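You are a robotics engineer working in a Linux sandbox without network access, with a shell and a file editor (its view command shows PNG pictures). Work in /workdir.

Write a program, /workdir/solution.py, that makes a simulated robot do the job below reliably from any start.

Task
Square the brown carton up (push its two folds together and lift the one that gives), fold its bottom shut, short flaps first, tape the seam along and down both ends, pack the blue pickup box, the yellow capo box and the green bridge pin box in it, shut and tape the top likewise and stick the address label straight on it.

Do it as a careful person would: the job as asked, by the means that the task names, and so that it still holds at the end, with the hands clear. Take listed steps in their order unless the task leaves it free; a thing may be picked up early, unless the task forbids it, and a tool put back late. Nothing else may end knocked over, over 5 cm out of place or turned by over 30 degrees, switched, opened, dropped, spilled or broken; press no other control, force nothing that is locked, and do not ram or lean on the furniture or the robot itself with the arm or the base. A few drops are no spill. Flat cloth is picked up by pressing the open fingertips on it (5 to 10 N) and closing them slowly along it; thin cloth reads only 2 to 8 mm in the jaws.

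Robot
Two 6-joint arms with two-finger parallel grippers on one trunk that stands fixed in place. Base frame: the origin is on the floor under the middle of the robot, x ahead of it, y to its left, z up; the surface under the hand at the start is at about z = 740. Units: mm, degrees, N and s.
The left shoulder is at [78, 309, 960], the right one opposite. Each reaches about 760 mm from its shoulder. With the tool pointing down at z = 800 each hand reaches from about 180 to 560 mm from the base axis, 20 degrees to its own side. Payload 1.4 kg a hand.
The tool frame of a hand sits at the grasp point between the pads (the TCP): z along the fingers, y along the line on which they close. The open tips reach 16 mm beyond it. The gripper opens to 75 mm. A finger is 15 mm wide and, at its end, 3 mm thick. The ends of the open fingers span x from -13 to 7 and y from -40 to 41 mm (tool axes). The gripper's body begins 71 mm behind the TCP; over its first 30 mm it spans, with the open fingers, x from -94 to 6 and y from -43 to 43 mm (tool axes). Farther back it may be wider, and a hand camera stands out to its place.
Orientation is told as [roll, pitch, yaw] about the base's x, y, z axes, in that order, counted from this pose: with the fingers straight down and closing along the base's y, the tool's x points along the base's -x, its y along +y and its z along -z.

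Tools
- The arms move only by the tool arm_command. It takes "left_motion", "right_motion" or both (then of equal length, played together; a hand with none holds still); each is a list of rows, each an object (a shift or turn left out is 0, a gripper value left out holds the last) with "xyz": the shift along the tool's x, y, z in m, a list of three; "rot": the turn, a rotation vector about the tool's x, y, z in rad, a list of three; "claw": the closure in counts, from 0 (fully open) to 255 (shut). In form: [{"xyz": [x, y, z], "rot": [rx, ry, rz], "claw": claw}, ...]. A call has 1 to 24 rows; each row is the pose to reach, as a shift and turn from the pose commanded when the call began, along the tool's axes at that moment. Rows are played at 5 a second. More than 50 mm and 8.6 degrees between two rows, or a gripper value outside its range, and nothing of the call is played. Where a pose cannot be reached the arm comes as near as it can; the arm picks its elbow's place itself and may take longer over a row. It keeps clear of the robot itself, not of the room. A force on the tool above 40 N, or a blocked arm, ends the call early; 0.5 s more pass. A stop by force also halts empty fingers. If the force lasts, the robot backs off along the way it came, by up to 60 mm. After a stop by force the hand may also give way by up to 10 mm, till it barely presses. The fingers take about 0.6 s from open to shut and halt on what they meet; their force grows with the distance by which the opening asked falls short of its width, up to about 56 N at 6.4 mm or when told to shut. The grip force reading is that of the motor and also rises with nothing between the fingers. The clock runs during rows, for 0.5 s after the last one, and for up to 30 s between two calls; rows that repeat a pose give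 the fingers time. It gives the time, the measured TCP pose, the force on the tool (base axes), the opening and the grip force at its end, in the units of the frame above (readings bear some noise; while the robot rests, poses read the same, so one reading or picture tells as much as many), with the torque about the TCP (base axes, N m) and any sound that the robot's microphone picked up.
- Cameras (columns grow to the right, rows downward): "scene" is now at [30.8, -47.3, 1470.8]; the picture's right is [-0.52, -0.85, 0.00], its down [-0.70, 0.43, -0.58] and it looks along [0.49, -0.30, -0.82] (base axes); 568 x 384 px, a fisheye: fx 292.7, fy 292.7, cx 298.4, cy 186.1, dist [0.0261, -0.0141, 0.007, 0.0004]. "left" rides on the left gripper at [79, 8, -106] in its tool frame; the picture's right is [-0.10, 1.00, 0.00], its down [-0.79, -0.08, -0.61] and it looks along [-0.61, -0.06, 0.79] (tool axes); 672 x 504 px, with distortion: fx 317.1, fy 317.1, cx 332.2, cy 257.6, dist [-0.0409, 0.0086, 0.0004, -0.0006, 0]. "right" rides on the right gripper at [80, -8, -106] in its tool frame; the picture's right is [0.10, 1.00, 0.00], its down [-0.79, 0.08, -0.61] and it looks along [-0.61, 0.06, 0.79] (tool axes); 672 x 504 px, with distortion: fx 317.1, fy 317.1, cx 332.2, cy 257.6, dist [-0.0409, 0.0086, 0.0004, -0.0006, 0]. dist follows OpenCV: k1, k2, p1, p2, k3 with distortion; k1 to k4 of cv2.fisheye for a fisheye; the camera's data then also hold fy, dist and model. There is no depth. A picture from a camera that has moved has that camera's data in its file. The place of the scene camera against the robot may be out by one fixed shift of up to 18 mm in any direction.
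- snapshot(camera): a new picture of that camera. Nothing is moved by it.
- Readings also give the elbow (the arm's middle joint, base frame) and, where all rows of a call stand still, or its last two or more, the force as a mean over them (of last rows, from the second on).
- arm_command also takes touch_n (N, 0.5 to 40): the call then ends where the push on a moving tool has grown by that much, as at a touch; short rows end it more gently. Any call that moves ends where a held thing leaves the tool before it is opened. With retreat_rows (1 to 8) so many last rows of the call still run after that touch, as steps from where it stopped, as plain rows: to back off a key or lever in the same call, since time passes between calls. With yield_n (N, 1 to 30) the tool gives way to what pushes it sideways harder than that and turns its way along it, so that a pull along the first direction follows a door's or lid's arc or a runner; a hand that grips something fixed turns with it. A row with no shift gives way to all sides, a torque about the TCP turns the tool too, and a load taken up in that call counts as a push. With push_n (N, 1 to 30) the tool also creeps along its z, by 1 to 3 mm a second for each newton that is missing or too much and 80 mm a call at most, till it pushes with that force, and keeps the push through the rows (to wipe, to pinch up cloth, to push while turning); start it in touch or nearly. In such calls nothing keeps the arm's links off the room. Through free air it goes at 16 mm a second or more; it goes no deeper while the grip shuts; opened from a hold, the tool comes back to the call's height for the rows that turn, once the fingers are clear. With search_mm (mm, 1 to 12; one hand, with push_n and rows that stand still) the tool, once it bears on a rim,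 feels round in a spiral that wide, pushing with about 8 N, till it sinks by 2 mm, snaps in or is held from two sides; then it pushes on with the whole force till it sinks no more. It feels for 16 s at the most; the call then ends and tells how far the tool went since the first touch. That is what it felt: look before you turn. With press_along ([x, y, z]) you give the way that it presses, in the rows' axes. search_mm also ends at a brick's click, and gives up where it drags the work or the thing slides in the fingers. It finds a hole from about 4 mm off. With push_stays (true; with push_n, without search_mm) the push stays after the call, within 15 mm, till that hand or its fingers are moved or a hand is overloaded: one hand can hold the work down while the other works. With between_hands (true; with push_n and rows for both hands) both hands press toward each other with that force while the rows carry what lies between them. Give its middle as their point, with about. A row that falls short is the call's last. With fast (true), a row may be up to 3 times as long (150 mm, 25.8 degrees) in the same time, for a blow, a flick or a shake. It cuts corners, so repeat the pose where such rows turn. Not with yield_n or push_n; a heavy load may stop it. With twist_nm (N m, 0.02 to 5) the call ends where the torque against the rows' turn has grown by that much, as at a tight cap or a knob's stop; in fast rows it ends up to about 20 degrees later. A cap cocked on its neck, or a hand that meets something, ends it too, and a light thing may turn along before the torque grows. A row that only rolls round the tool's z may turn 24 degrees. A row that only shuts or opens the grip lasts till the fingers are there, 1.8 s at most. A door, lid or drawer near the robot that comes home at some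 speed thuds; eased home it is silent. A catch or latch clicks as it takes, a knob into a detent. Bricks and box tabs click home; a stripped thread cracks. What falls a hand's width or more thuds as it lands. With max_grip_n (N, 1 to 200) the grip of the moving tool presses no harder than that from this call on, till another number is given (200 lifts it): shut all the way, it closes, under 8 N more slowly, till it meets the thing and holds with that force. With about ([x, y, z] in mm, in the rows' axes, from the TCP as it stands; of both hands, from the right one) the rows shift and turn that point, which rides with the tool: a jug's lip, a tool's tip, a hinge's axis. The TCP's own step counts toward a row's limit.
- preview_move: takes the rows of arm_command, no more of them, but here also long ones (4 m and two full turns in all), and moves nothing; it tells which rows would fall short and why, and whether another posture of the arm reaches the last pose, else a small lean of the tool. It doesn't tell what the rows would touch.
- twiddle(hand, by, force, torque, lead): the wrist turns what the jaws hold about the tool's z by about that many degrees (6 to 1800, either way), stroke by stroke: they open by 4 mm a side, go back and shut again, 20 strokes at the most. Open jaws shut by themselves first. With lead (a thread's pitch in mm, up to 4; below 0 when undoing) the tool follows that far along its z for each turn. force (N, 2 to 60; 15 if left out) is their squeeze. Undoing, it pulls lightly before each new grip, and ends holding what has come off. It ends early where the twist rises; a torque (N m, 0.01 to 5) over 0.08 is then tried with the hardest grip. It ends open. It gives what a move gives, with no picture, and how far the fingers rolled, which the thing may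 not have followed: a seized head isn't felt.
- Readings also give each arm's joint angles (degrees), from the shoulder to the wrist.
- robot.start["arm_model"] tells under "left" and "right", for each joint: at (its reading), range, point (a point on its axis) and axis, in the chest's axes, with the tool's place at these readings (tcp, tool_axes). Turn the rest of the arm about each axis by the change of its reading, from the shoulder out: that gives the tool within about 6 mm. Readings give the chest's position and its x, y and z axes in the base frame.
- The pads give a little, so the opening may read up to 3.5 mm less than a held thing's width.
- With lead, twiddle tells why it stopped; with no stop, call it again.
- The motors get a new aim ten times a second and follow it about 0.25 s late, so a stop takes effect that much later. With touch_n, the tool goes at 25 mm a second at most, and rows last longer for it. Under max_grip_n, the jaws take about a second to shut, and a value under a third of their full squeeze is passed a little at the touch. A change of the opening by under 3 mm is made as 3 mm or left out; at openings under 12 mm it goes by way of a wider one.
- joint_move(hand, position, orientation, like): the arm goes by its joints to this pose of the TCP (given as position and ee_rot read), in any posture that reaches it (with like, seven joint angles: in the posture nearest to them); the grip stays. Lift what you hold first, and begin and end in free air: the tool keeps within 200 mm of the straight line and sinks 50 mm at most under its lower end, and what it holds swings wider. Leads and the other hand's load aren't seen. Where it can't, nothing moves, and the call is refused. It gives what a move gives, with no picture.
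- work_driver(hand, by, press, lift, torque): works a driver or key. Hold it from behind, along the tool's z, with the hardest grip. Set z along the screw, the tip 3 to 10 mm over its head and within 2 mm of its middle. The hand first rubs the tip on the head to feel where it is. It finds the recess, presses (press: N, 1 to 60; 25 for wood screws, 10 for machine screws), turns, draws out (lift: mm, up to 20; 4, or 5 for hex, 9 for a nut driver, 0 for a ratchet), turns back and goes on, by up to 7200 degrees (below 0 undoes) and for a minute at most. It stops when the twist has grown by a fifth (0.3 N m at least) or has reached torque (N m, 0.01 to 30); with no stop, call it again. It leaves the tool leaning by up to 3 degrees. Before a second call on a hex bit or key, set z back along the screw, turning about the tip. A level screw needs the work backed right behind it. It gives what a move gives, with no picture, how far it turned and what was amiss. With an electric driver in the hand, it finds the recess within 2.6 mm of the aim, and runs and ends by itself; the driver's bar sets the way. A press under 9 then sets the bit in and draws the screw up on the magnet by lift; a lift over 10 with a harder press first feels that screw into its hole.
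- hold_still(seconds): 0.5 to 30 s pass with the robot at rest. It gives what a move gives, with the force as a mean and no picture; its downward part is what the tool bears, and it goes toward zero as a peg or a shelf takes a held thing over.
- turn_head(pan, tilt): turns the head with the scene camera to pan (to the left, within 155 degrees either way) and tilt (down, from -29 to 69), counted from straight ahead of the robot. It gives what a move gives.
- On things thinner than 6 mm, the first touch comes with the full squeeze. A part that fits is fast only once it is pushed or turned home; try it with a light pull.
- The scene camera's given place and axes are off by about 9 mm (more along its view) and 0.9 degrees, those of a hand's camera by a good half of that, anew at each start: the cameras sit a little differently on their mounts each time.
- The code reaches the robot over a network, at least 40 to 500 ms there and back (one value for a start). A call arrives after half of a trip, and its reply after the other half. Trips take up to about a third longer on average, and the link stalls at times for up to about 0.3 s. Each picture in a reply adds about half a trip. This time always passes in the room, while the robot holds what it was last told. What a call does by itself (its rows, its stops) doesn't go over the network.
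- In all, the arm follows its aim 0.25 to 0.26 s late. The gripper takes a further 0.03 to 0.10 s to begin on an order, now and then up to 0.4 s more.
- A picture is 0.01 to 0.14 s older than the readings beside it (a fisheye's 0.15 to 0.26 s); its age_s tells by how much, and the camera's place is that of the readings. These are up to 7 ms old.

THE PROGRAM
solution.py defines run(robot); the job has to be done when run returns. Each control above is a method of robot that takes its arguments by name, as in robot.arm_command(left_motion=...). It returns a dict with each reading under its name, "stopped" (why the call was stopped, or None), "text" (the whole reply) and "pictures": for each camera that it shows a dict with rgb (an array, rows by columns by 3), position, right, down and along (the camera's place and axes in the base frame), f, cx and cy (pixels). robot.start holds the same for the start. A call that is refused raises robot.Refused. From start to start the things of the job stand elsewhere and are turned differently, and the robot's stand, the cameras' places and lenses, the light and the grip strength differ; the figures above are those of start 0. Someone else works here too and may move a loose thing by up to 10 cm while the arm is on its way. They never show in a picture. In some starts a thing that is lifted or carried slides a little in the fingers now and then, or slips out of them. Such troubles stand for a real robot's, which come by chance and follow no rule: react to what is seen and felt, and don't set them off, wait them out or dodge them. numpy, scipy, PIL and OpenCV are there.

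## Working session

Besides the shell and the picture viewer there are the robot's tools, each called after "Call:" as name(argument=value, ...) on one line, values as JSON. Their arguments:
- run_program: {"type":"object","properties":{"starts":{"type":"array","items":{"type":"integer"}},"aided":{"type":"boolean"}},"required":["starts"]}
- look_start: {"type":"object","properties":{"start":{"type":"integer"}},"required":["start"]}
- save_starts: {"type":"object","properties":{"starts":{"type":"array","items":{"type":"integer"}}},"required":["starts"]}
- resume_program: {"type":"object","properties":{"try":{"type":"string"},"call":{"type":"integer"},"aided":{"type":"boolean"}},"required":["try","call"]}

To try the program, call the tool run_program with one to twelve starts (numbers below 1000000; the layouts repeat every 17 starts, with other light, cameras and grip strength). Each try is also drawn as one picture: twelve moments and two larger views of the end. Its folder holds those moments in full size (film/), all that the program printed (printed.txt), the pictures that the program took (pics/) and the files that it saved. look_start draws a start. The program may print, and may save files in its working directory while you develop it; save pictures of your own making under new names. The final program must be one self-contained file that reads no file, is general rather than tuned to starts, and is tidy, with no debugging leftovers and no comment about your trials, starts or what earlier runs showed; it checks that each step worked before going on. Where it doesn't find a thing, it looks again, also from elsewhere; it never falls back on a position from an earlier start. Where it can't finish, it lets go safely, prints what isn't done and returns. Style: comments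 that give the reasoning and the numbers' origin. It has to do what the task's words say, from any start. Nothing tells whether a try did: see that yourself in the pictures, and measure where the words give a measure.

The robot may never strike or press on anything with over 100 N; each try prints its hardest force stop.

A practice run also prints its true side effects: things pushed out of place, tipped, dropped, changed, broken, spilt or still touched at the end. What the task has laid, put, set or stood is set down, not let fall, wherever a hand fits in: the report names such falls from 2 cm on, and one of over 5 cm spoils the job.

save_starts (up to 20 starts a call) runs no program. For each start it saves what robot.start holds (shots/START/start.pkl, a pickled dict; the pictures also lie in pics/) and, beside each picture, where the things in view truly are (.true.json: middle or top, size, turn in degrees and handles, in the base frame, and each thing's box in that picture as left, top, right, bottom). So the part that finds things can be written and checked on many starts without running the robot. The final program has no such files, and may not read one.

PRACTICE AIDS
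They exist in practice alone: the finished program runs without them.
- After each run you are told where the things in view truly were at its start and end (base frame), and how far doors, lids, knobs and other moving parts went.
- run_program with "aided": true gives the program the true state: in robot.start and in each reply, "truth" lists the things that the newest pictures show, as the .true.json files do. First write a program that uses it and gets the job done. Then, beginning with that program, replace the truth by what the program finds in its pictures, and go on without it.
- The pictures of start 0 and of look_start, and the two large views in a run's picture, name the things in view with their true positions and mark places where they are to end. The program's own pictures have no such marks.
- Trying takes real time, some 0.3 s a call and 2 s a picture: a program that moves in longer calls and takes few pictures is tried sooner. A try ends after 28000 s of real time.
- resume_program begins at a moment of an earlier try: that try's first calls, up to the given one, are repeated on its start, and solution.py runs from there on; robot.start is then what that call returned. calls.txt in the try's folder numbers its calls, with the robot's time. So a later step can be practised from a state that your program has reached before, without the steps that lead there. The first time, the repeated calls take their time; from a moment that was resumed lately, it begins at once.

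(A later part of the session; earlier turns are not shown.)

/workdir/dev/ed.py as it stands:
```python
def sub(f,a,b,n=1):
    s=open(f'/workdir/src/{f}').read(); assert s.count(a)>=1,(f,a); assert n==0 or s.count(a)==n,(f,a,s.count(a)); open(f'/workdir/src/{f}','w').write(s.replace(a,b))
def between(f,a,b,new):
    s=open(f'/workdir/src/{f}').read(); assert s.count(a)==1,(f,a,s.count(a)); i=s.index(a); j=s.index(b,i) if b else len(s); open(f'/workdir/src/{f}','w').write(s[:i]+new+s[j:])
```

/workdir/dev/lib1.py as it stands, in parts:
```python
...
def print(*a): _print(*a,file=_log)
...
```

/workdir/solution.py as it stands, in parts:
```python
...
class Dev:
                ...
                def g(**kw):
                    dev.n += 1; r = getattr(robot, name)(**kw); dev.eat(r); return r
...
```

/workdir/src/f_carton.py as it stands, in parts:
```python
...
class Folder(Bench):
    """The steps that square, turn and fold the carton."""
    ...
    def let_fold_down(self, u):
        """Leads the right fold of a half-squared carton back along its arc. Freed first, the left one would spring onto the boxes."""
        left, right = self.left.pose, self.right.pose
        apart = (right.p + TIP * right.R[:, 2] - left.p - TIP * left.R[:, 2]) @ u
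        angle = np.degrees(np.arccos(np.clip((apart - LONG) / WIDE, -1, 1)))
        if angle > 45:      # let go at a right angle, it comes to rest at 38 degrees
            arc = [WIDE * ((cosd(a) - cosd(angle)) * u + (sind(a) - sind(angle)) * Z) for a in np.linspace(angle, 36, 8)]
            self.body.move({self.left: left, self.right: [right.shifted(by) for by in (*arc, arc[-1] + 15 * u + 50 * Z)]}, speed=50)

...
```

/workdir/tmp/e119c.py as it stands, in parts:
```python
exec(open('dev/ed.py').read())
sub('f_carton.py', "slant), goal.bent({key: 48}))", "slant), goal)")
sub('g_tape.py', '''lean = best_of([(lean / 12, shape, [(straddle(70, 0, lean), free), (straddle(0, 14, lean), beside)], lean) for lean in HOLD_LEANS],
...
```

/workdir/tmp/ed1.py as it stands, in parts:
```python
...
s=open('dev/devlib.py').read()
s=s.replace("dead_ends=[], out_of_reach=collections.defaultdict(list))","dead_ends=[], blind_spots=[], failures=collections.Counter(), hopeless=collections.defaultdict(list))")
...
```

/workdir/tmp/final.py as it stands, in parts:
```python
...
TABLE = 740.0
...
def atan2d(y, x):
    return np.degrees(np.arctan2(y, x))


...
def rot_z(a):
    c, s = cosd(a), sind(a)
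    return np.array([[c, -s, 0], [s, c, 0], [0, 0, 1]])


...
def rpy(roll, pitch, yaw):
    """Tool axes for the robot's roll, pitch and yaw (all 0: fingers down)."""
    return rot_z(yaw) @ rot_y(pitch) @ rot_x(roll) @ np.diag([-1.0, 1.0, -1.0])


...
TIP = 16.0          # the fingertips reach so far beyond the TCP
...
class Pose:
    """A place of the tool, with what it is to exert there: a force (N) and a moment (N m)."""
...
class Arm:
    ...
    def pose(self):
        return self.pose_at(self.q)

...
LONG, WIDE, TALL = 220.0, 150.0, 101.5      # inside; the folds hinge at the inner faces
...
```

View /workdir/tmp/v197.png

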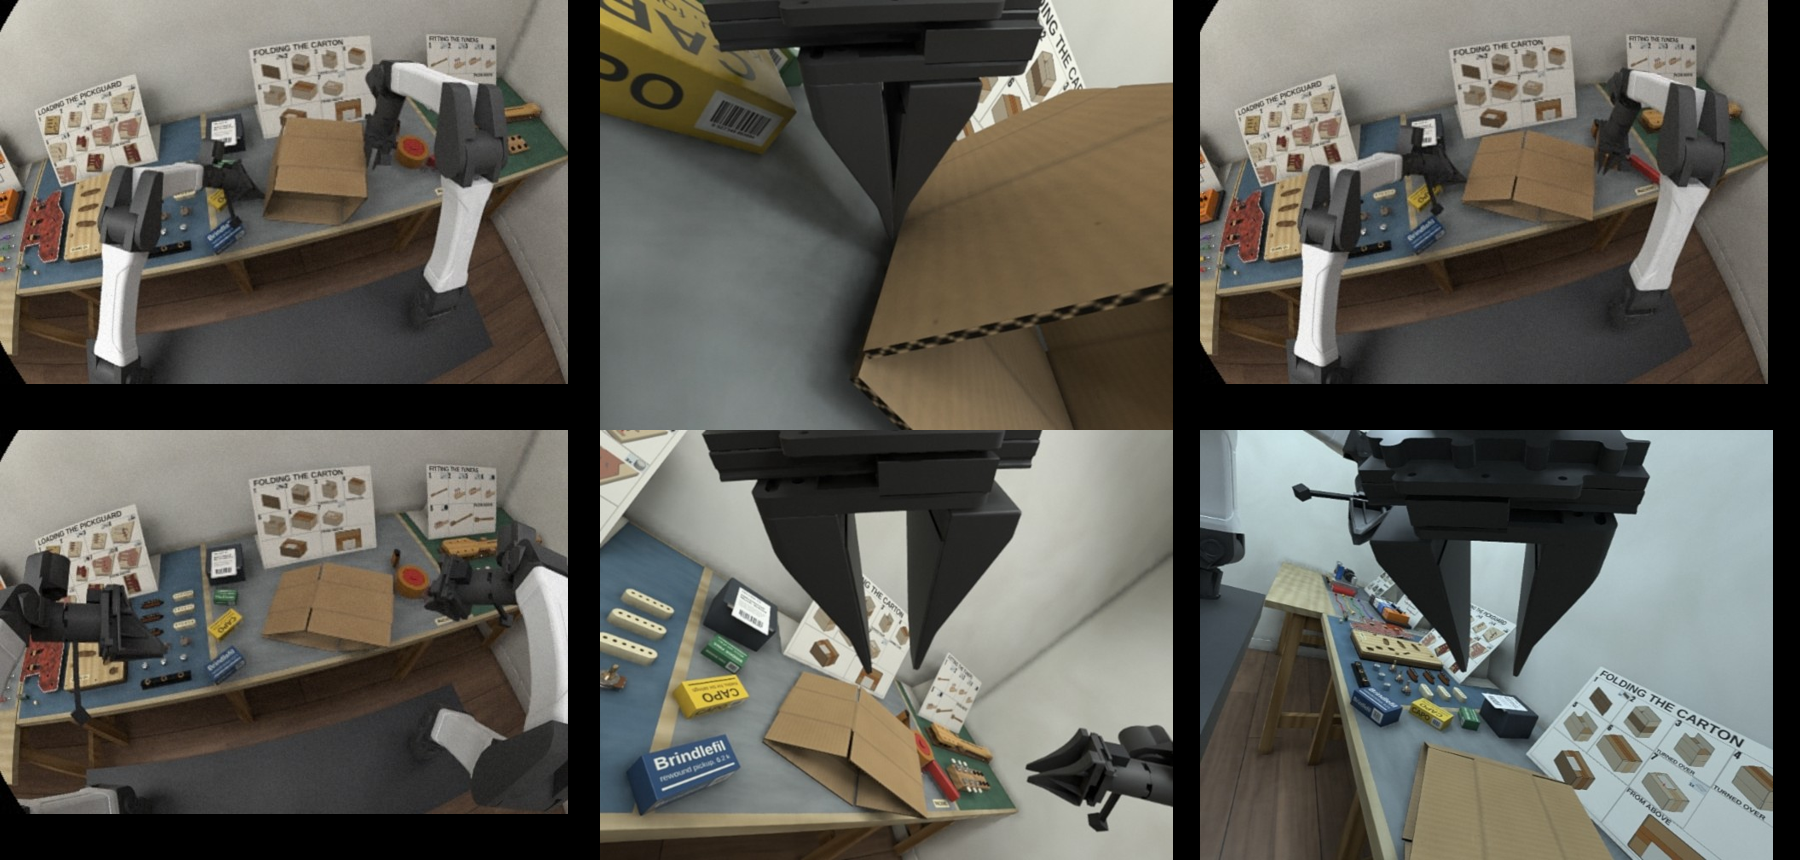

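```bash
cd /workdir; export OMP_NUM_THREADS=1 OPENBLAS_NUM_THREADS=1
python3 - <<'E'
exec(open('dev/ed.py').read())
sub('f_carton.py','''        apart = (right.p + TIP * right.R[:, 2] - left.p - TIP * left.R[:, 2]) @ u
        angle = np.degrees(np.arccos(np.clip((apart - LONG) / WIDE, -1, 1)))
        if angle > 45:      # let go at a right angle, it comes to rest at 38 degrees
''','''        low, high = (pose.p + TIP * pose.R[:, 2] for pose in (left, right))
        angle = atan2d(high[2] - TABLE, (high - low) @ u - LONG)
        if angle > 45:      # a crease that was bent to a right angle comes to rest at 38 degrees
''',1)
E
grep -n "def atan2d" -A3 src/*.py; python3 dev/final.py; cp -r src bak/src_134; cp solution.py bak/solution_134.py; diff bak/solution_131.py solution.py
python3 - <<'E'
import sys; sys.path.insert(0,'/workdir')
import solution as s, numpy as np, types
u=s.rot_z(-113)@s.X
def arm(tip,rot):
    R=s.rpy(*rot); return types.SimpleNamespace(pose=s.Pose(np.array(tip,float)-s.TIP*R[:,2],R))
for lt,rt in (([534.4,-73.8,772.9],[426.7,-316.1,890.7]),([542,-36,743],[397,-383,746]),([511,-112,767],[459,-234,853])):
    class A:
        def __init__(s_,p): s_.pose=p
    me=types.SimpleNamespace(left=A(arm(lt,[-49,-1,10]).pose),right=A(arm(rt,[5,-2,-33]).pose))
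    me.body=types.SimpleNamespace(move=lambda g,speed: print([ (p.p+s.TIP*p.R[:,2]).round() for p in g[me.right]][::4]))
    print(lt,rt); s.Folder.let_fold_down(me,u)
E
```

```text
src/a_core.py:52:def atan2d(y, x):
src/a_core.py-53-    return np.degrees(np.arctan2(y, x))
src/a_core.py-54-
src/a_core.py-55-
3087 lines, longest 153
unused local span _along
unused local span _roll
unused local lay _dip
undefined set()
["LEG = 50.0                  # the tape runs so far down the ends, as on the leaflet: half of the wall's height", 'self.eases = {}                         # how well the carton can be taped at the places tried so far', "# By the steps' names: how often each was tried and broken off, and at which places of the carton it is hopele"]
clashes [] ['Bench', 'Folder', 'Taper', 'Packer', 'Job']
1733a1734,1742
>     def let_fold_down(self, u):
>         """Leads the right fold of a half-squared carton back along its arc. Freed first, the left one would spring onto the boxes."""
>         left, right = self.left.pose, self.right.pose
>         low, high = (pose.p + TIP * pose.R[:, 2] for pose in (left, right))
>         angle = atan2d(high[2] - TABLE, (high - low) @ u - LONG)
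>         if angle > 45:      # a crease that was bent to a right angle comes to rest at 38 degrees
>             arc = [WIDE * ((cosd(a) - cosd(angle)) * u + (sind(a) - sind(angle)) * Z) for a in np.linspace(angle, 36, 8)]
>             self.body.move({self.left: left, self.right: [right.shifted(by) for by in (*arc, arc[-1] + 15 * u + 50 * Z)]}, speed=50)
> 
1802c1811,1815
<             body.play({arm: [row[arm] for row in rows] for arm in body.arms})
---
>             try:
>                 body.play({arm: [row[arm] for row in rows] for arm in body.arms})
>             except Trouble:
>                 self.let_fold_down(u)
>                 raise
[534.4, -73.8, 772.9] [426.7, -316.1, 890.7]
[array([ 427., -316.,  891.]), array([ 407., -362.,  865.]), array([ 390., -402.,  885.])]
[542, -36, 743] [397, -383, 746]
[511, -112, 767] [459, -234, 853]
[array([ 459., -234.,  853.]), array([ 408., -353.,  879.]), array([ 370., -444.,  873.])]
```

Call:
run_program(starts=[209,211,214,215,216,217,218,219], aided=false)

```text
start 209: the program ran to its end; ended at 1836 s after 974 calls; force stops 0; side effects: none; picture: runs/134_start209/film.png
truly, at the start (base frame, mm): brown carton middle [351.0, -13.0, 742.0], turned -79.0 degrees; blue pickup box middle [277.0, 197.0, 758.0], turned -77.0 degrees; brown carton inside top [307.0, -22.0, 818.0], turned -79.0 degrees; yellow capo box middle [381.0, 208.0, 754.0], turned -127.0 degrees; green bridge pin box middle [529.0, 238.0, 753.0], turned 121.0 degrees; address label middle [626.0, 160.0, 815.0], turned -79.0 degrees; brown carton front bottom flap middle [264.0, -30.0, 742.0], turned to 0.0 degrees (shut 90.0, open 0.0); brown carton left bottom flap middle [261.0, 5.0, 748.0], turned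 to 0.0 degrees (shut 90.0, open 0.0); brown carton back bottom flap middle [292.0, -177.0, 751.0], turned to 0.0 degrees (shut 90.0, open 0.0); brown carton left wall middle [345.0, 21.0, 748.0], turned to 2.0 degrees (shut 90.0, open 0.0); brown carton back wall middle [379.0, -161.0, 751.0], turned to 178.0 degrees (shut 90.0, open 0.0); new potentiometer middle [363.0, 331.0, 758.0], turned -90.0 degrees; chrome dome knob middle [310.0, 340.0, 749.0], turned -90.0 degrees; knurled brass nut middle [256.0, 350.0, 756.0], turned -90.0 degrees; cream coil cover middle [422.0, 330.0, 749.0], turned -90.0 degrees; brown carton left top flap middle [428.0, 37.0, 748.0], turned to 0.0 degrees (shut 90.0, open 0.0)
truly, at the end (base frame, mm): brown carton middle [491.0, -166.0, 792.0], turned -54.0 degrees; address label middle [429.0, -216.0, 845.0], turned -144.0 degrees; brown carton back top flap middle [401.0, -239.0, 843.0], turned to 90.1 degrees (shut 90.0, open 0.0); brown carton back wall middle [370.0, -261.0, 792.0], turned to 92.5 degrees (shut 90.0, open 0.0); brown carton right top flap middle [473.0, -274.0, 839.0], turned to 89.9 degrees (shut 90.0, open 0.0); brown carton left top flap middle [389.0, -153.0, 837.0], turned to 92.7 degrees (shut 90.0, open 0.0); brown carton front top flap middle [460.0, -188.0, 843.0], turned to 90.2 degrees (shut 90.0, open 0.0); brown carton right wall middle [496.0, -304.0, 792.0], turned to 87.5 degrees (shut 90.0, open 0.0); brown carton left wall middle [365.0, -123.0, 792.0], turned to 87.5 degrees (shut 90.0, open 0.0); red tape gun middle [488.0, -487.0, 769.0], turned -1.0 degrees; chrome dome knob middle [310.0, 340.0, 749.0], turned -90.0 degrees; knurled brass nut middle [256.0, 350.0, 756.0], turned -90.0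 degrees; new potentiometer middle [363.0, 331.0, 758.0], turned -90.0 degrees; bass side tuner middle [282.0, -650.0, 766.0], turned -90.0 degrees; treble side tuner middle [355.0, -650.0, 766.0], turned -90.0 degrees; cream coil cover middle [422.0, 330.0, 749.0], turned -90.0 degrees
truly, parts that move: brown carton front bottom flap turns from 90 (shut) to 0 (open) degrees: 0 at the start, -3.3 to 90.3 on the way, 89.9 at the end; brown carton left bottom flap turns from 90 (shut) to 0 (open) degrees: 0 at the start, 0 to 167.4 on the way, 89.7 at the end; brown carton back bottom flap turns from 90 (shut) to 0 (open) degrees: 0 at the start, -14.1 to 90.3 on the way, 90 at the end; brown carton left wall turns from 90 (shut) to 0 (open) degrees: 2 at the start, 2 to 135 on the way, 87.5 at the end; brown carton back wall turns from 90 (shut) to 0 (open) degrees: 178 at the start, 45 to 178 on the way, 92.5 at the end; brown carton left top flap turns from 90 (shut) to 0 (open) degrees: 0 at the start, 0 to 166.6 on the way, 92.7 at the end; brown carton front top flap turns from 90 (shut) to 0 (open) degrees: 0 at the start, -9.9 to 90.4 on the way, 90.2 at the end; brown carton back top flap turns from 90 (shut) to 0 (open) degrees: 0 at the start, 0 to 90.4 on the way, 90.1 at the end
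the green bridge pin box is not where it was; letting go and looking again
The carton is packed, taped and labelled.

start 211: the program ran to its end; ended at 1711 s after 985 calls; force stops 0; side effects: none; picture: runs/134_start211/film.png
truly, at the start (base frame, mm): brown carton middle [533.0, -175.0, 742.0], turned -90.0 degrees; blue pickup box middle [392.0, 131.0, 758.0], turned -91.0 degrees; brown carton inside top [488.0, -175.0, 818.0], turned -90.0 degrees; yellow capo box middle [533.0, 129.0, 754.0], turned 176.0 degrees; green bridge pin box middle [631.0, 43.0, 753.0], turned 80.0 degrees; address label middle [728.0, 50.0, 815.0], turned -90.0 degrees; brown carton front bottom flap middle [444.0, -175.0, 742.0], turned to 0.0 degrees (shut 90.0, open 0.0); brown carton left bottom flap middle [448.0, -140.0, 748.0], turned to 0.0 degrees (shut 90.0, open 0.0); brown carton back bottom flap middle [444.0, -325.0, 751.0], turned to 0.0 degrees (shut 90.0, open 0.0); brown carton left wall middle [533.0, -140.0, 748.0], turned to 2.0 degrees (shut 90.0, open 0.0); knurled brass nut middle [406.0, 350.0, 756.0], turned -90.0 degrees; brown carton back wall middle [533.0, -325.0, 751.0], turned to 178.0 degrees (shut 90.0, open 0.0); knurled brass nut middle [406.0, 300.0, 756.0], turned -90.0 degrees; nut rail middle [406.0, 300.0, 747.0], turned -90.0 degrees; chrome dome knob middle [460.0, 360.0, 749.0], turned -90.0 degrees; knurled brass nut middle [406.0, 250.0, 756.0], turned -90.0 degrees
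truly, at the end (base frame, mm): brown carton middle [546.0, -119.0, 792.0], turned -48.0 degrees; address label middle [496.0, -173.0, 845.0], turned -138.0 degrees; brown carton back top flap middle [465.0, -201.0, 843.0], turned to 90.1 degrees (shut 90.0, open 0.0); brown carton back wall middle [436.0, -227.0, 792.0], turned to 92.5 degrees (shut 90.0, open 0.0); brown carton right top flap middle [539.0, -229.0, 839.0], turned to 89.9 degrees (shut 90.0, open 0.0); brown carton left top flap middle [443.0, -117.0, 837.0], turned to 93.4 degrees (shut 90.0, open 0.0); knurled brass nut middle [406.0, 250.0, 756.0], turned -90.0 degrees; brown carton front top flap middle [518.0, -145.0, 843.0], turned to 90.2 degrees (shut 90.0, open 0.0); brown carton left wall middle [416.0, -90.0, 792.0], turned to 87.5 degrees (shut 90.0, open 0.0); knurled brass nut middle [406.0, 300.0, 756.0], turned -90.0 degrees; brown carton back bottom flap middle [465.0, -201.0, 742.0], turned to 90.0 degrees (shut 90.0, open 0.0); chrome dome knob middle [460.0, 240.0, 749.0], turned -90.0 degrees; nut rail middle [406.0, 300.0, 747.0], turned -90.0 degrees; brown carton right wall middle [566.0, -256.0, 792.0], turned to 87.5 degrees (shut 90.0, open 0.0); knurled brass nut middle [406.0, 350.0, 756.0], turned -90.0 degrees; chrome dome knob middle [460.0, 300.0, 749.0], turned -90.0 degrees
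truly, parts that move: brown carton front bottom flap turns from 90 (shut) to 0 (open) degrees: 0 at the start, -3.1 to 90.3 on the way, 89.9 at the end; brown carton left bottom flap turns from 90 (shut) to 0 (open) degrees: 0 at the start, 0 to 165.7 on the way, 89.7 at the end; brown carton back bottom flap turns from 90 (shut) to 0 (open) degrees: 0 at the start, -13.8 to 90.3 on the way, 90 at the end; brown carton left wall turns from 90 (shut) to 0 (open) degrees: 2 at the start, 2 to 135 on the way, 87.5 at the end; brown carton back wall turns from 90 (shut) to 0 (open) degrees: 178 at the start, 45 to 178 on the way, 92.5 at the end; brown carton left top flap turns from 90 (shut) to 0 (open) degrees: 0 at the start, 0 to 168.3 on the way, 93.4 at the end; brown carton front top flap turns from 90 (shut) to 0 (open) degrees: 0 at the start, -10.1 to 90.3 on the way, 90.2 at the end; brown carton right bottom flap turns from 90 (shut) to 0 (open) degrees: -0 at the start, -0 to 163.8 on the way, 89.7 at the end
no way to turn the carton; letting go and looking again
The carton is packed, taped and labelled.

start 214: the program ran to its end; ended at 1631 s after 960 calls; force stops 0; side effects: none; picture: runs/134_start214/film.png
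truly, at the start (base frame, mm): brown carton middle [533.0, -158.0, 742.0], turned -113.0 degrees; blue pickup box middle [406.0, 75.0, 758.0], turned -62.0 degrees; brown carton inside top [492.0, -140.0, 818.0], turned -113.0 degrees; yellow capo box middle [536.0, 53.0, 754.0], turned 124.0 degrees; green bridge pin box middle [639.0, 43.0, 753.0], turned 71.0 degrees; address label middle [728.0, 29.0, 815.0], turned -95.0 degrees; brown carton back bottom flap middle [393.0, -261.0, 751.0], turned to 0.0 degrees (shut 90.0, open 0.0); brown carton back wall middle [475.0, -296.0, 751.0], turned to 178.0 degrees (shut 90.0, open 0.0); brown carton front bottom flap middle [451.0, -123.0, 742.0], turned to 0.0 degrees (shut 90.0, open 0.0); brown carton left bottom flap middle [469.0, -92.0, 748.0], turned to 0.0 degrees (shut 90.0, open 0.0); brown carton left wall middle [547.0, -125.0, 748.0], turned to 2.0 degrees (shut 90.0, open 0.0); knurled brass nut middle [406.0, 300.0, 756.0], turned -90.0 degrees; brown carton back top flap middle [557.0, -330.0, 751.0], turned to 0.0 degrees (shut 90.0, open 0.0); knurled brass nut middle [406.0, 250.0, 756.0], turned -90.0 degrees; chrome dome knob middle [460.0, 310.0, 749.0], turned -90.0 degrees; nut rail middle [406.0, 250.0, 747.0], turned -90.0 degrees
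truly, at the end (base frame, mm): brown carton middle [533.0, -131.0, 792.0], turned -50.0 degrees; address label middle [484.0, -182.0, 845.0], turned -140.0 degrees; brown carton back top flap middle [449.0, -210.0, 843.0], turned to 90.1 degrees (shut 90.0, open 0.0); brown carton back wall middle [420.0, -235.0, 792.0], turned to 92.6 degrees (shut 90.0, open 0.0); brown carton right top flap middle [523.0, -240.0, 839.0], turned to 89.9 degrees (shut 90.0, open 0.0); brown carton left top flap middle [430.0, -126.0, 837.0], turned to 93.1 degrees (shut 90.0, open 0.0); knurled brass nut middle [406.0, 200.0, 756.0], turned -90.0 degrees; brown carton front top flap middle [504.0, -155.0, 843.0], turned to 90.3 degrees (shut 90.0, open 0.0); knurled brass nut middle [406.0, 250.0, 756.0], turned -90.0 degrees; brown carton back bottom flap middle [449.0, -210.0, 742.0], turned to 90.0 degrees (shut 90.0, open 0.0); brown carton right wall middle [549.0, -268.0, 792.0], turned to 87.4 degrees (shut 90.0, open 0.0); nut rail middle [406.0, 250.0, 747.0], turned -90.0 degrees; chrome dome knob middle [460.0, 190.0, 749.0], turned -90.0 degrees; brown carton left wall middle [404.0, -98.0, 792.0], turned to 87.4 degrees (shut 90.0, open 0.0); knurled brass nut middle [406.0, 300.0, 756.0], turned -90.0 degrees; chrome dome knob middle [460.0, 250.0, 749.0], turned -90.0 degrees
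truly, parts that move: brown carton back bottom flap turns from 90 (shut) to 0 (open) degrees: 0 at the start, -14.3 to 90.3 on the way, 90 at the end; brown carton back wall turns from 90 (shut) to 0 (open) degrees: 178 at the start, 45 to 178 on the way, 92.6 at the end; brown carton front bottom flap turns from 90 (shut) to 0 (open) degrees: 0 at the start, -1.3 to 90.3 on the way, 89.9 at the end; brown carton left bottom flap turns from 90 (shut) to 0 (open) degrees: 0 at the start, 0 to 164.5 on the way, 89.7 at the end; brown carton left wall turns from 90 (shut) to 0 (open) degrees: 2 at the start, 2 to 135 on the way, 87.4 at the end; brown carton back top flap turns from 90 (shut) to 0 (open) degrees: 0 at the start, -0.5 to 90.4 on the way, 90.1 at the end; brown carton right bottom flap turns from 90 (shut) to 0 (open) degrees: -0 at the start, -0 to 163.6 on the way, 89.7 at the end; brown carton left top flap turns from 90 (shut) to 0 (open) degrees: 0 at the start, 0 to 166.3 on the way, 93.1 at the end
stopped in row 4 (right hand): the held thing left the tool; the commanded pose is now the measured one; letting go and looking again
The carton is packed, taped and labelled.

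start 215: the program ran to its end; ended at 1599 s after 881 calls; force stops 0; side effects: none; picture: runs/134_start215/film.png
truly, at the start (base frame, mm): brown carton middle [386.0, -157.0, 742.0], turned -86.0 degrees; blue pickup box middle [261.0, 81.0, 758.0], turned 111.0 degrees; brown carton inside top [342.0, -160.0, 818.0], turned -86.0 degrees; yellow capo box middle [411.0, 72.0, 754.0], turned 136.0 degrees; green bridge pin box middle [452.0, 190.0, 753.0], turned 128.0 degrees; address label middle [584.0, 97.0, 815.0], turned -85.0 degrees; new potentiometer middle [363.0, 417.0, 758.0], turned -90.0 degrees; chrome dome knob middle [310.0, 410.0, 749.0], turned -90.0 degrees; knurled brass nut middle [256.0, 400.0, 756.0], turned -90.0 degrees; bare single coil middle [422.0, 395.0, 749.0], turned -90.0 degrees; new potentiometer middle [363.0, 349.0, 758.0], turned -90.0 degrees; chrome dome knob middle [310.0, 350.0, 749.0], turned -90.0 degrees; knurled brass nut middle [256.0, 350.0, 756.0], turned -90.0 degrees; bare single coil middle [480.0, 395.0, 749.0], turned -90.0 degrees; nut rail middle [256.0, 350.0, 747.0], turned -90.0 degrees; brown carton left bottom flap middle [299.0, -128.0, 748.0], turned to 0.0 degrees (shut 90.0, open 0.0)
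truly, at the end (base frame, mm): brown carton middle [493.0, -158.0, 792.0], turned -54.0 degrees; address label middle [433.0, -207.0, 845.0], turned -144.0 degrees; brown carton back top flap middle [404.0, -231.0, 843.0], turned to 90.1 degrees (shut 90.0, open 0.0); brown carton back wall middle [373.0, -254.0, 792.0], turned to 92.5 degrees (shut 90.0, open 0.0); brown carton right top flap middle [475.0, -266.0, 839.0], turned to 89.9 degrees (shut 90.0, open 0.0); brown carton left top flap middle [390.0, -146.0, 838.0], turned to 91.7 degrees (shut 90.0, open 0.0); brown carton front top flap middle [462.0, -180.0, 843.0], turned to 90.2 degrees (shut 90.0, open 0.0); brown carton right wall middle [499.0, -296.0, 792.0], turned to 87.5 degrees (shut 90.0, open 0.0); brown carton back bottom flap middle [404.0, -231.0, 742.0], turned to 90.0 degrees (shut 90.0, open 0.0); red tape gun middle [422.0, -527.0, 769.0], turned 3.0 degrees; brown carton left wall middle [366.0, -116.0, 792.0], turned to 87.5 degrees (shut 90.0, open 0.0); knurled brass nut middle [256.0, 300.0, 756.0], turned -90.0 degrees; chrome dome knob middle [310.0, 290.0, 749.0], turned -90.0 degrees; new potentiometer middle [363.0, 281.0, 758.0], turned -90.0 degrees; cream coil cover middle [422.0, 280.0, 749.0], turned -90.0 degrees; knurled brass nut middle [256.0, 350.0, 756.0], turned -90.0 degrees
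truly, parts that move: brown carton left bottom flap turns from 90 (shut) to 0 (open) degrees: 0 at the start, 0 to 167.3 on the way, 89.7 at the end; brown carton back bottom flap turns from 90 (shut) to 0 (open) degrees: 0 at the start, -14.4 to 90.3 on the way, 90 at the end; brown carton left wall turns from 90 (shut) to 0 (open) degrees: 2 at the start, 2 to 135 on the way, 87.5 at the end; brown carton left top flap turns from 90 (shut) to 0 (open) degrees: 0 at the start, -1.1 to 166.6 on the way, 91.7 at the end; brown carton front bottom flap turns from 90 (shut) to 0 (open) degrees: 0 at the start, -1.5 to 90.3 on the way, 89.9 at the end; brown carton front top flap turns from 90 (shut) to 0 (open) degrees: 0 at the start, -10.4 to 90.4 on the way, 90.2 at the end; brown carton back wall turns from 90 (shut) to 0 (open) degrees: 178 at the start, 45 to 178 on the way, 92.5 at the end; brown carton back top flap turns from 90 (shut) to 0 (open) degrees: 0 at the start, 0 to 90.3 on the way, 90.1 at the end
The carton is packed, taped and labelled.

start 216: the program ran to its end; ended at 1189 s after 582 calls; force stops 0; side effects: none; picture: runs/134_start216/film.png
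truly, at the start (base frame, mm): brown carton middle [431.0, -73.0, 742.0], turned -81.0 degrees; blue pickup box middle [359.0, 181.0, 758.0], turned -84.0 degrees; brown carton inside top [387.0, -80.0, 818.0], turned -81.0 degrees; yellow capo box middle [439.0, 126.0, 754.0], turned -92.0 degrees; green bridge pin box middle [531.0, 121.0, 753.0], turned 115.0 degrees; address label middle [653.0, 152.0, 815.0], turned -55.0 degrees; brown carton left bottom flap middle [341.0, -52.0, 748.0], turned to 0.0 degrees (shut 90.0, open 0.0); brown carton front bottom flap middle [343.0, -88.0, 742.0], turned to 0.0 degrees (shut 90.0, open 0.0); knurled brass nut middle [356.0, 450.0, 756.0], turned -90.0 degrees; chrome dome knob middle [410.0, 460.0, 749.0], turned -90.0 degrees; knurled brass nut middle [356.0, 400.0, 756.0], turned -90.0 degrees; brown carton left wall middle [425.0, -38.0, 748.0], turned to 2.0 degrees (shut 90.0, open 0.0); brown carton back bottom flap middle [367.0, -235.0, 751.0], turned to 0.0 degrees (shut 90.0, open 0.0); nut rail middle [356.0, 400.0, 747.0], turned -90.0 degrees; new potentiometer middle [463.0, 467.0, 758.0], turned -90.0 degrees; chrome dome knob middle [410.0, 400.0, 749.0], turned -90.0 degrees
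truly, at the end (base frame, mm): brown carton middle [428.0, -222.0, 866.0], turned -46.0 degrees; blue pickup box middle [359.0, 181.0, 758.0], turned -84.0 degrees; brown carton inside top [483.0, -168.0, 911.0], turned -46.0 degrees; yellow capo box middle [439.0, 126.0, 754.0], turned -92.0 degrees; green bridge pin box middle [531.0, 121.0, 753.0], turned 115.0 degrees; address label middle [653.0, 152.0, 815.0], turned -55.0 degrees; brown carton front bottom flap middle [447.0, -204.0, 945.0], turned to 42.9 degrees (shut 90.0, open 0.0); brown carton left bottom flap middle [432.0, -119.0, 914.0], turned to 89.3 degrees (shut 90.0, open 0.0); brown carton right bottom flap middle [538.0, -222.0, 914.0], turned to 88.6 degrees (shut 90.0, open 0.0); brown carton left wall middle [407.0, -91.0, 866.0], turned to 87.4 degrees (shut 90.0, open 0.0); brown carton front top flap middle [428.0, -222.0, 778.0], turned to 0.5 degrees (shut 90.0, open 0.0); brown carton back bottom flap middle [524.0, -137.0, 945.0], turned to 42.1 degrees (shut 90.0, open 0.0); brown carton right wall middle [564.0, -251.0, 866.0], turned to 87.4 degrees (shut 90.0, open 0.0); brown carton left top flap middle [407.0, -91.0, 782.0], turned to 0.2 degrees (shut 90.0, open 0.0); brown carton back wall middle [542.0, -119.0, 866.0], turned to 92.6 degrees (shut 90.0, open 0.0); knurled brass nut middle [356.0, 350.0, 756.0], turned -90.0 degrees
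truly, parts that move: brown carton left bottom flap turns from 90 (shut) to 0 (open) degrees: 0 at the start, 0 to 165.7 on the way, 89.3 at the end; brown carton front bottom flap turns from 90 (shut) to 0 (open) degrees: 0 at the start, -2.1 to 83.2 on the way, 42.9 at the end; brown carton left wall turns from 90 (shut) to 0 (open) degrees: 2 at the start, 2 to 135 on the way, 87.4 at the end; brown carton back bottom flap turns from 90 (shut) to 0 (open) degrees: 0 at the start, -15.2 to 82.4 on the way, 42.1 at the end; brown carton left top flap turns from 90 (shut) to 0 (open) degrees: 0 at the start, 0 to 0.2 on the way, 0.2 at the end; brown carton front top flap turns from 90 (shut) to 0 (open) degrees: 0 at the start, -2.6 to 2.4 on the way, 0.5 at the end; brown carton back wall turns from 90 (shut) to 0 (open) degrees: 178 at the start, 45 to 178 on the way, 92.6 at the end; brown carton back top flap turns from 90 (shut) to 0 (open) degrees: 0 at the start, 0 to 4.4 on the way, 0.8 at the end
stopped in row 19 (right hand): the held thing left the tool; the commanded pose is now the measured one; letting go and looking again
the gun is not where it was; letting go and looking again
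the right hand has no proper hold of the gun; letting go and looking again
the gun is not where it was; letting go and looking again
the right hand has no proper hold of the gun; letting go and looking again
the gun is not where it was; letting go and looking again
the gun is not where it was; letting go and looking again
The robot could not tape the bottom. Not done: square the carton up, fold its bottom shut and tape it; pack the blue pickup box; pack the yellow capo box; pack the green bridge pin box; shut and tape the top; stick the label on.

start 217: the program ran to its end; ended at 1913 s after 1044 calls; force stops 0; side effects: none; picture: runs/134_start217/film.png
truly, at the start (base frame, mm): brown carton middle [409.0, -154.0, 742.0], turned -91.0 degrees; blue pickup box middle [358.0, 119.0, 758.0], turned 36.0 degrees; brown carton inside top [365.0, -153.0, 818.0], turned -91.0 degrees; yellow capo box middle [583.0, -3.0, 754.0], turned -87.0 degrees; green bridge pin box middle [501.0, 22.0, 753.0], turned -139.0 degrees; address label middle [693.0, 100.0, 815.0], turned -56.0 degrees; brown carton left bottom flap middle [325.0, -117.0, 748.0], turned to 0.0 degrees (shut 90.0, open 0.0); brown carton front bottom flap middle [320.0, -152.0, 742.0], turned to 0.0 degrees (shut 90.0, open 0.0); knurled brass nut middle [356.0, 300.0, 756.0], turned -90.0 degrees; brown carton left wall middle [410.0, -119.0, 748.0], turned to 2.0 degrees (shut 90.0, open 0.0); chrome dome knob middle [410.0, 290.0, 749.0], turned -90.0 degrees; brown carton back bottom flap middle [317.0, -302.0, 751.0], turned to 0.0 degrees (shut 90.0, open 0.0); new potentiometer middle [463.0, 281.0, 758.0], turned -90.0 degrees; knurled brass nut middle [356.0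, 350.0, 756.0], turned -90.0 degrees; brown carton back wall middle [406.0, -304.0, 751.0], turned to 178.0 degrees (shut 90.0, open 0.0); nut rail middle [356.0, 350.0, 747.0], turned -90.0 degrees
truly, at the end (base frame, mm): brown carton middle [491.0, -169.0, 792.0], turned -55.0 degrees; address label middle [428.0, -216.0, 845.0], turned -147.0 degrees; brown carton back top flap middle [394.0, -232.0, 843.0], turned to 90.1 degrees (shut 90.0, open 0.0); brown carton back wall middle [363.0, -254.0, 792.0], turned to 88.1 degrees (shut 90.0, open 0.0); brown carton right top flap middle [471.0, -271.0, 839.0], turned to 90.2 degrees (shut 90.0, open 0.0); brown carton left top flap middle [383.0, -152.0, 838.0], turned to 92.3 degrees (shut 90.0, open 0.0); brown carton front top flap middle [460.0, -191.0, 843.0], turned to 90.2 degrees (shut 90.0, open 0.0); brown carton right wall middle [492.0, -302.0, 792.0], turned to 91.9 degrees (shut 90.0, open 0.0); brown carton back bottom flap middle [394.0, -232.0, 742.0], turned to 90.0 degrees (shut 90.0, open 0.0); brown carton left wall middle [362.0, -120.0, 792.0], turned to 91.9 degrees (shut 90.0, open 0.0); knurled brass nut middle [356.0, 300.0, 756.0], turned -90.0 degrees; chrome dome knob middle [410.0, 290.0, 749.0], turned -90.0 degrees; red tape gun middle [484.0, -538.0, 769.0], turned 9.0 degrees; knurled brass nut middle [356.0, 350.0, 756.0], turned -90.0 degrees; new potentiometer middle [463.0, 281.0, 758.0], turned -90.0 degrees; nut rail middle [356.0, 350.0, 747.0], turned -90.0 degrees
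truly, parts that move: brown carton left bottom flap turns from 90 (shut) to 0 (open) degrees: 0 at the start, 0 to 166.9 on the way, 89.7 at the end; brown carton front bottom flap turns from 90 (shut) to 0 (open) degrees: 0 at the start, -3.7 to 90.3 on the way, 89.9 at the end; brown carton left wall turns from 90 (shut) to 0 (open) degrees: 2 at the start, 2 to 135 on the way, 91.9 at the end; brown carton back bottom flap turns from 90 (shut) to 0 (open) degrees: 0 at the start, -13.5 to 90.3 on the way, 90 at the end; brown carton back wall turns from 90 (shut) to 0 (open) degrees: 178 at the start, 45 to 178 on the way, 88.1 at the end; brown carton left top flap turns from 90 (shut) to 0 (open) degrees: 0 at the start, 0 to 164.7 on the way, 92.3 at the end; brown carton front top flap turns from 90 (shut) to 0 (open) degrees: 0 at the start, -10.7 to 90.3 on the way, 90.2 at the end; brown carton back top flap turns from 90 (shut) to 0 (open) degrees: 0 at the start, -0.1 to 90.4 on the way, 90.1 at the end
stopped in row 4 (left hand): the held thing left the tool; the commanded pose is now the measured one; letting go and looking again
the yellow capo box is not where it was; letting go and looking again
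The carton is packed, taped and labelled.

start 218: the program ran to its end; ended at 1724 s after 998 calls; force stops 0; side effects: none; picture: runs/134_start218/film.png
truly, at the start (base frame, mm): blue pickup box middle [295.0, 3.0, 758.0], turned -89.0 degrees; brown carton inside top [316.0, -184.0, 818.0], turned -90.0 degrees; yellow capo box middle [406.0, 24.0, 754.0], turned 98.0 degrees; green bridge pin box middle [549.0, 9.0, 753.0], turned 3.0 degrees; address label middle [658.0, 91.0, 815.0], turned -104.0 degrees; knurled brass nut middle [306.0, 350.0, 756.0], turned -90.0 degrees; chrome dome knob middle [360.0, 360.0, 749.0], turned -90.0 degrees; brown carton left wall middle [360.0, -149.0, 748.0], turned to 2.0 degrees (shut 90.0, open 0.0); brown carton front bottom flap middle [272.0, -184.0, 742.0], turned to 0.0 degrees (shut 90.0, open 0.0); brown carton left bottom flap middle [276.0, -149.0, 748.0], turned to 0.0 degrees (shut 90.0, open 0.0); knurled brass nut middle [306.0, 300.0, 756.0], turned -90.0 degrees; brown carton back wall middle [361.0, -334.0, 751.0], turned to 178.0 degrees (shut 90.0, open 0.0); nut rail middle [306.0, 300.0, 747.0], turned -90.0 degrees; brown carton back bottom flap middle [272.0, -334.0, 751.0], turned to 0.0 degrees (shut 90.0, open 0.0); new potentiometer middle [413.0, 367.0, 758.0], turned -90.0 degrees; chrome dome knob middle [360.0, 300.0, 749.0], turned -90.0 degrees
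truly, at the end (base frame, mm): brown carton middle [481.0, -164.0, 792.0], turned -54.0 degrees; address label middle [424.0, -209.0, 845.0], turned -144.0 degrees; brown carton back top flap middle [392.0, -238.0, 843.0], turned to 90.0 degrees (shut 90.0, open 0.0); brown carton back wall middle [361.0, -260.0, 792.0], turned to 92.6 degrees (shut 90.0, open 0.0); brown carton right top flap middle [463.0, -273.0, 839.0], turned to 89.8 degrees (shut 90.0, open 0.0); brown carton left top flap middle [379.0, -152.0, 837.0], turned to 92.6 degrees (shut 90.0, open 0.0); brown carton front top flap middle [450.0, -187.0, 843.0], turned to 90.1 degrees (shut 90.0, open 0.0); brown carton right wall middle [487.0, -303.0, 792.0], turned to 87.4 degrees (shut 90.0, open 0.0); brown carton back bottom flap middle [392.0, -238.0, 742.0], turned to 90.0 degrees (shut 90.0, open 0.0); knurled brass nut middle [306.0, 250.0, 756.0], turned -90.0 degrees; brown carton left wall middle [355.0, -122.0, 792.0], turned to 87.4 degrees (shut 90.0, open 0.0); chrome dome knob middle [360.0, 240.0, 749.0], turned -90.0 degrees; knurled brass nut middle [306.0, 300.0, 756.0], turned -90.0 degrees; new potentiometer middle [413.0, 231.0, 758.0], turned -90.0 degrees; nut rail middle [306.0, 300.0, 747.0], turned -90.0 degrees; chrome dome knob middle [360.0, 300.0, 749.0], turned -90.0 degrees
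truly, parts that move: brown carton left wall turns from 90 (shut) to 0 (open) degrees: 2 at the start, 2 to 135 on the way, 87.4 at the end; brown carton front bottom flap turns from 90 (shut) to 0 (open) degrees: 0 at the start, -3 to 90.4 on the way, 89.9 at the end; brown carton left bottom flap turns from 90 (shut) to 0 (open) degrees: 0 at the start, 0 to 164.9 on the way, 89.7 at the end; brown carton back wall turns from 90 (shut) to 0 (open) degrees: 178 at the start, 45 to 178 on the way, 92.6 at the end; brown carton back bottom flap turns from 90 (shut) to 0 (open) degrees: 0 at the start, -13.9 to 90.3 on the way, 90 at the end; brown carton left top flap turns from 90 (shut) to 0 (open) degrees: 0 at the start, -1.4 to 167.9 on the way, 92.6 at the end; brown carton front top flap turns from 90 (shut) to 0 (open) degrees: 0 at the start, -9.8 to 90.2 on the way, 90.1 at the end; brown carton back top flap turns from 90 (shut) to 0 (open) degrees: 0 at the start, -0.2 to 90.4 on the way, 90 at the end
The carton is packed, taped and labelled.

start 219: the program ran to its end; ended at 1893 s after 917 calls; force stops 0; side effects: none; picture: runs/134_start219/film.png
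truly, at the start (base frame, mm): brown carton middle [468.0, -122.0, 742.0], turned -87.0 degrees; blue pickup box middle [350.0, 36.0, 758.0], turned -111.0 degrees; brown carton inside top [424.0, -124.0, 818.0], turned -87.0 degrees; yellow capo box middle [468.0, 64.0, 754.0], turned 122.0 degrees; green bridge pin box middle [558.0, 87.0, 753.0], turned -106.0 degrees; address label middle [715.0, 46.0, 815.0], turned -61.0 degrees; brown carton left bottom flap middle [382.0, -91.0, 748.0], turned to 0.0 degrees (shut 90.0, open 0.0); brown carton front bottom flap middle [379.0, -126.0, 742.0], turned to 0.0 degrees (shut 90.0, open 0.0); knurled brass nut middle [356.0, 350.0, 756.0], turned -90.0 degrees; knurled brass nut middle [356.0, 300.0, 756.0], turned -90.0 degrees; chrome dome knob middle [410.0, 360.0, 749.0], turned -90.0 degrees; brown carton back bottom flap middle [386.0, -276.0, 751.0], turned to 0.0 degrees (shut 90.0, open 0.0); brown carton left wall middle [466.0, -87.0, 748.0], turned to 2.0 degrees (shut 90.0, open 0.0); nut rail middle [356.0, 300.0, 747.0], turned -90.0 degrees; chrome dome knob middle [410.0, 300.0, 749.0], turned -90.0 degrees; knurled brass nut middle [356.0, 250.0, 756.0], turned -90.0 degrees
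truly, at the end (base frame, mm): brown carton middle [489.0, -165.0, 792.0], turned -54.0 degrees; address label middle [430.0, -214.0, 845.0], turned -144.0 degrees; brown carton back top flap middle [399.0, -238.0, 843.0], turned to 90.1 degrees (shut 90.0, open 0.0); brown carton back wall middle [368.0, -260.0, 792.0], turned to 92.6 degrees (shut 90.0, open 0.0); brown carton right top flap middle [471.0, -274.0, 839.0], turned to 90.2 degrees (shut 90.0, open 0.0); brown carton left top flap middle [387.0, -152.0, 837.0], turned to 92.6 degrees (shut 90.0, open 0.0); brown carton front top flap middle [458.0, -188.0, 843.0], turned to 90.1 degrees (shut 90.0, open 0.0); brown carton right wall middle [494.0, -304.0, 792.0], turned to 87.4 degrees (shut 90.0, open 0.0); brown carton back bottom flap middle [399.0, -238.0, 742.0], turned to 90.0 degrees (shut 90.0, open 0.0); knurled brass nut middle [356.0, 250.0, 756.0], turned -90.0 degrees; brown carton left wall middle [363.0, -122.0, 792.0], turned to 87.4 degrees (shut 90.0, open 0.0); chrome dome knob middle [410.0, 240.0, 749.0], turned -90.0 degrees; knurled brass nut middle [356.0, 300.0, 756.0], turned -90.0 degrees; nut rail middle [356.0, 300.0, 747.0], turned -90.0 degrees; new potentiometer middle [463.0, 231.0, 758.0], turned -90.0 degrees; chrome dome knob middle [410.0, 300.0, 749.0], turned -90.0 degrees
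truly, parts that move: brown carton left bottom flap turns from 90 (shut) to 0 (open) degrees: 0 at the start, 0 to 165.4 on the way, 89.7 at the end; brown carton front bottom flap turns from 90 (shut) to 0 (open) degrees: 0 at the start, -2.9 to 90.3 on the way, 89.8 at the end; brown carton back bottom flap turns from 90 (shut) to 0 (open) degrees: 0 at the start, -14.4 to 90.2 on the way, 90 at the end; brown carton left wall turns from 90 (shut) to 0 (open) degrees: 2 at the start, 2 to 135 on the way, 87.4 at the end; brown carton left top flap turns from 90 (shut) to 0 (open) degrees: 0 at the start, -1.4 to 165.8 on the way, 92.6 at the end; brown carton front top flap turns from 90 (shut) to 0 (open) degrees: 0 at the start, -9.6 to 90.2 on the way, 90.1 at the end; brown carton back wall turns from 90 (shut) to 0 (open) degrees: 178 at the start, 45 to 178 on the way, 92.6 at the end; brown carton back top flap turns from 90 (shut) to 0 (open) degrees: 0 at the start, -1.3 to 90.3 on the way, 90.1 at the end
The carton is packed, taped and labelled.
```

```bash
cd /workdir; ls runs/134_start216/pics/*.png | tail -75 | xargs -n1 basename | tr '\n' ' '; sed -n '/def gun_grasps/,/^$/p;/def take_gun/,/def put_gun_down/p' src/g_tape.py | head -120; grep -n "is not where it was\|no proper hold\|def propped" src/*.py
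```

```text
388_right.png 391_left.png 395_right.png 398_left.png 402_scene.png 403_right.png 417_scene.png 418_left.png 419_right.png 421_left.png 424_right.png 427_right.png 430_left.png 434_right.png 437_left.png 441_scene.png 442_left.png 443_right.png 455_scene.png 456_left.png 457_right.png 460_scene.png 461_right.png 468_scene.png 469_left.png 470_right.png 472_left.png 475_right.png 478_right.png 481_left.png 484_right.png 488_left.png 492_scene.png 493_right.png 509_scene.png 510_left.png 511_right.png 513_left.png 516_right.png 519_right.png 522_left.png 525_right.png 528_left.png 533_scene.png 534_right.png 541_scene.png 542_left.png 543_right.png 545_left.png 548_right.png 551_right.png 554_left.png 557_right.png 560_left.png 564_scene.png 565_right.png 571_scene.png 572_left.png 573_right.png 577_scene.png 578_right.png 586_scene.png 587_left.png 588_right.png 591_scene.png 592_right.png 599_scene.png 600_left.png 601_right.png 603_left.png 606_right.png 609_right.png 612_left.png 615_right.png 618_left.png     def take_gun(self):
        body, arm = self.body, self.right
        self.approach(lambda: {arm: self.at_handle(self.gun, 70)}, {arm: 60}, self.recheck_gun)
        body.move({arm: self.at_handle(self.gun)}, speed=50)
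        body.settle(arm, within=2)
        self.seize(arm, "gun", 16, 27, max_grip_n=200)
        self.hold_gun(gun_in_tool(SLANT))
        DEV.in_hand(self, 'taken')  #dev
        body.move({arm: [self.at_handle(self.gun, up) for up in (0, 80)]}, speed=60)

    def ways_up(self, last):
        """Ways to stand the gun up, the most careful one first.

        It is turned round level before its handle rises, and kept low and over the station: should it
        slip, it then falls on its plate, and on nothing else.
        """
        arm, held, ways = self.right, self.held, []
        start, end = (Pose(pose.p + pose.R @ held.p, pose.R @ held.R) for pose in (arm.goal, last))
        yaw, heading = yaw_of(start.R), 180 + wrap(atan2d(end.R[1, 2], end.R[0, 2]) - 180)
        yaw, rise = heading - (heading - yaw + 60) % 360 + 60, turn_of(rot_z(-heading) @ end.R)
        for late, *bulge in itertools.product((0.55, 0.35, 0.1), (0, -45, -90, -135), (60, 30, 0, -40), (0, 45, 100)):
            stops, harm = [], 1.5 * (0.55 - late) + bulge[2] / 150
            for t in np.arange(1, 8) / 8:
                level, up = rot_z(yaw + t * (heading - yaw)), max(0, t - late) / (1 - late)
                R = level @ turn(up * rise)
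                roller = (1 - t) * (start.p + start.R @ GUN_MIDDLE) + t * (end.p + end.R @ GUN_MIDDLE) - R @ GUN_MIDDLE
                roller = np.r_[roller[:2], (1 - up) * start.p[2] + up * end.p[2]] + np.sqrt(4 * t * (1 - t)) * np.array(bulge)
                stops.append(wielding(held, roller, R))
                harm += (max(0, self.border - STATION - (roller + level @ [-295, 32, 0])[1]) / 300 +
                         max(0, self.front + 60 - (roller + level @ GUN_MIDDLE)[0]) / 100)
            if min(map(arm.room, stops)) > 4:
                ways.append((harm, stops))
        DEV.note('ways up', len(ways), np.round(sorted(w[0] for w in ways)[:1], 2))  #dev
        return [stops for _, stops in sorted(ways, key=lambda way: way[0])]

    def put_gun_down(self):
src/e_bench.py:150:            raise Trouble(f"the {arm.name} hand has no proper hold of the {what}")
src/e_bench.py:275:            raise Trouble("the carton is not where it was")
src/g_tape.py:35:def propped(gun):
src/g_tape.py:76:            raise Trouble("the gun is not where it was")
src/h_pack.py:51:            raise Trouble(f"the {name} is not where it was")
src/h_pack.py:313:                raise Trouble("the label is not where it was")
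```

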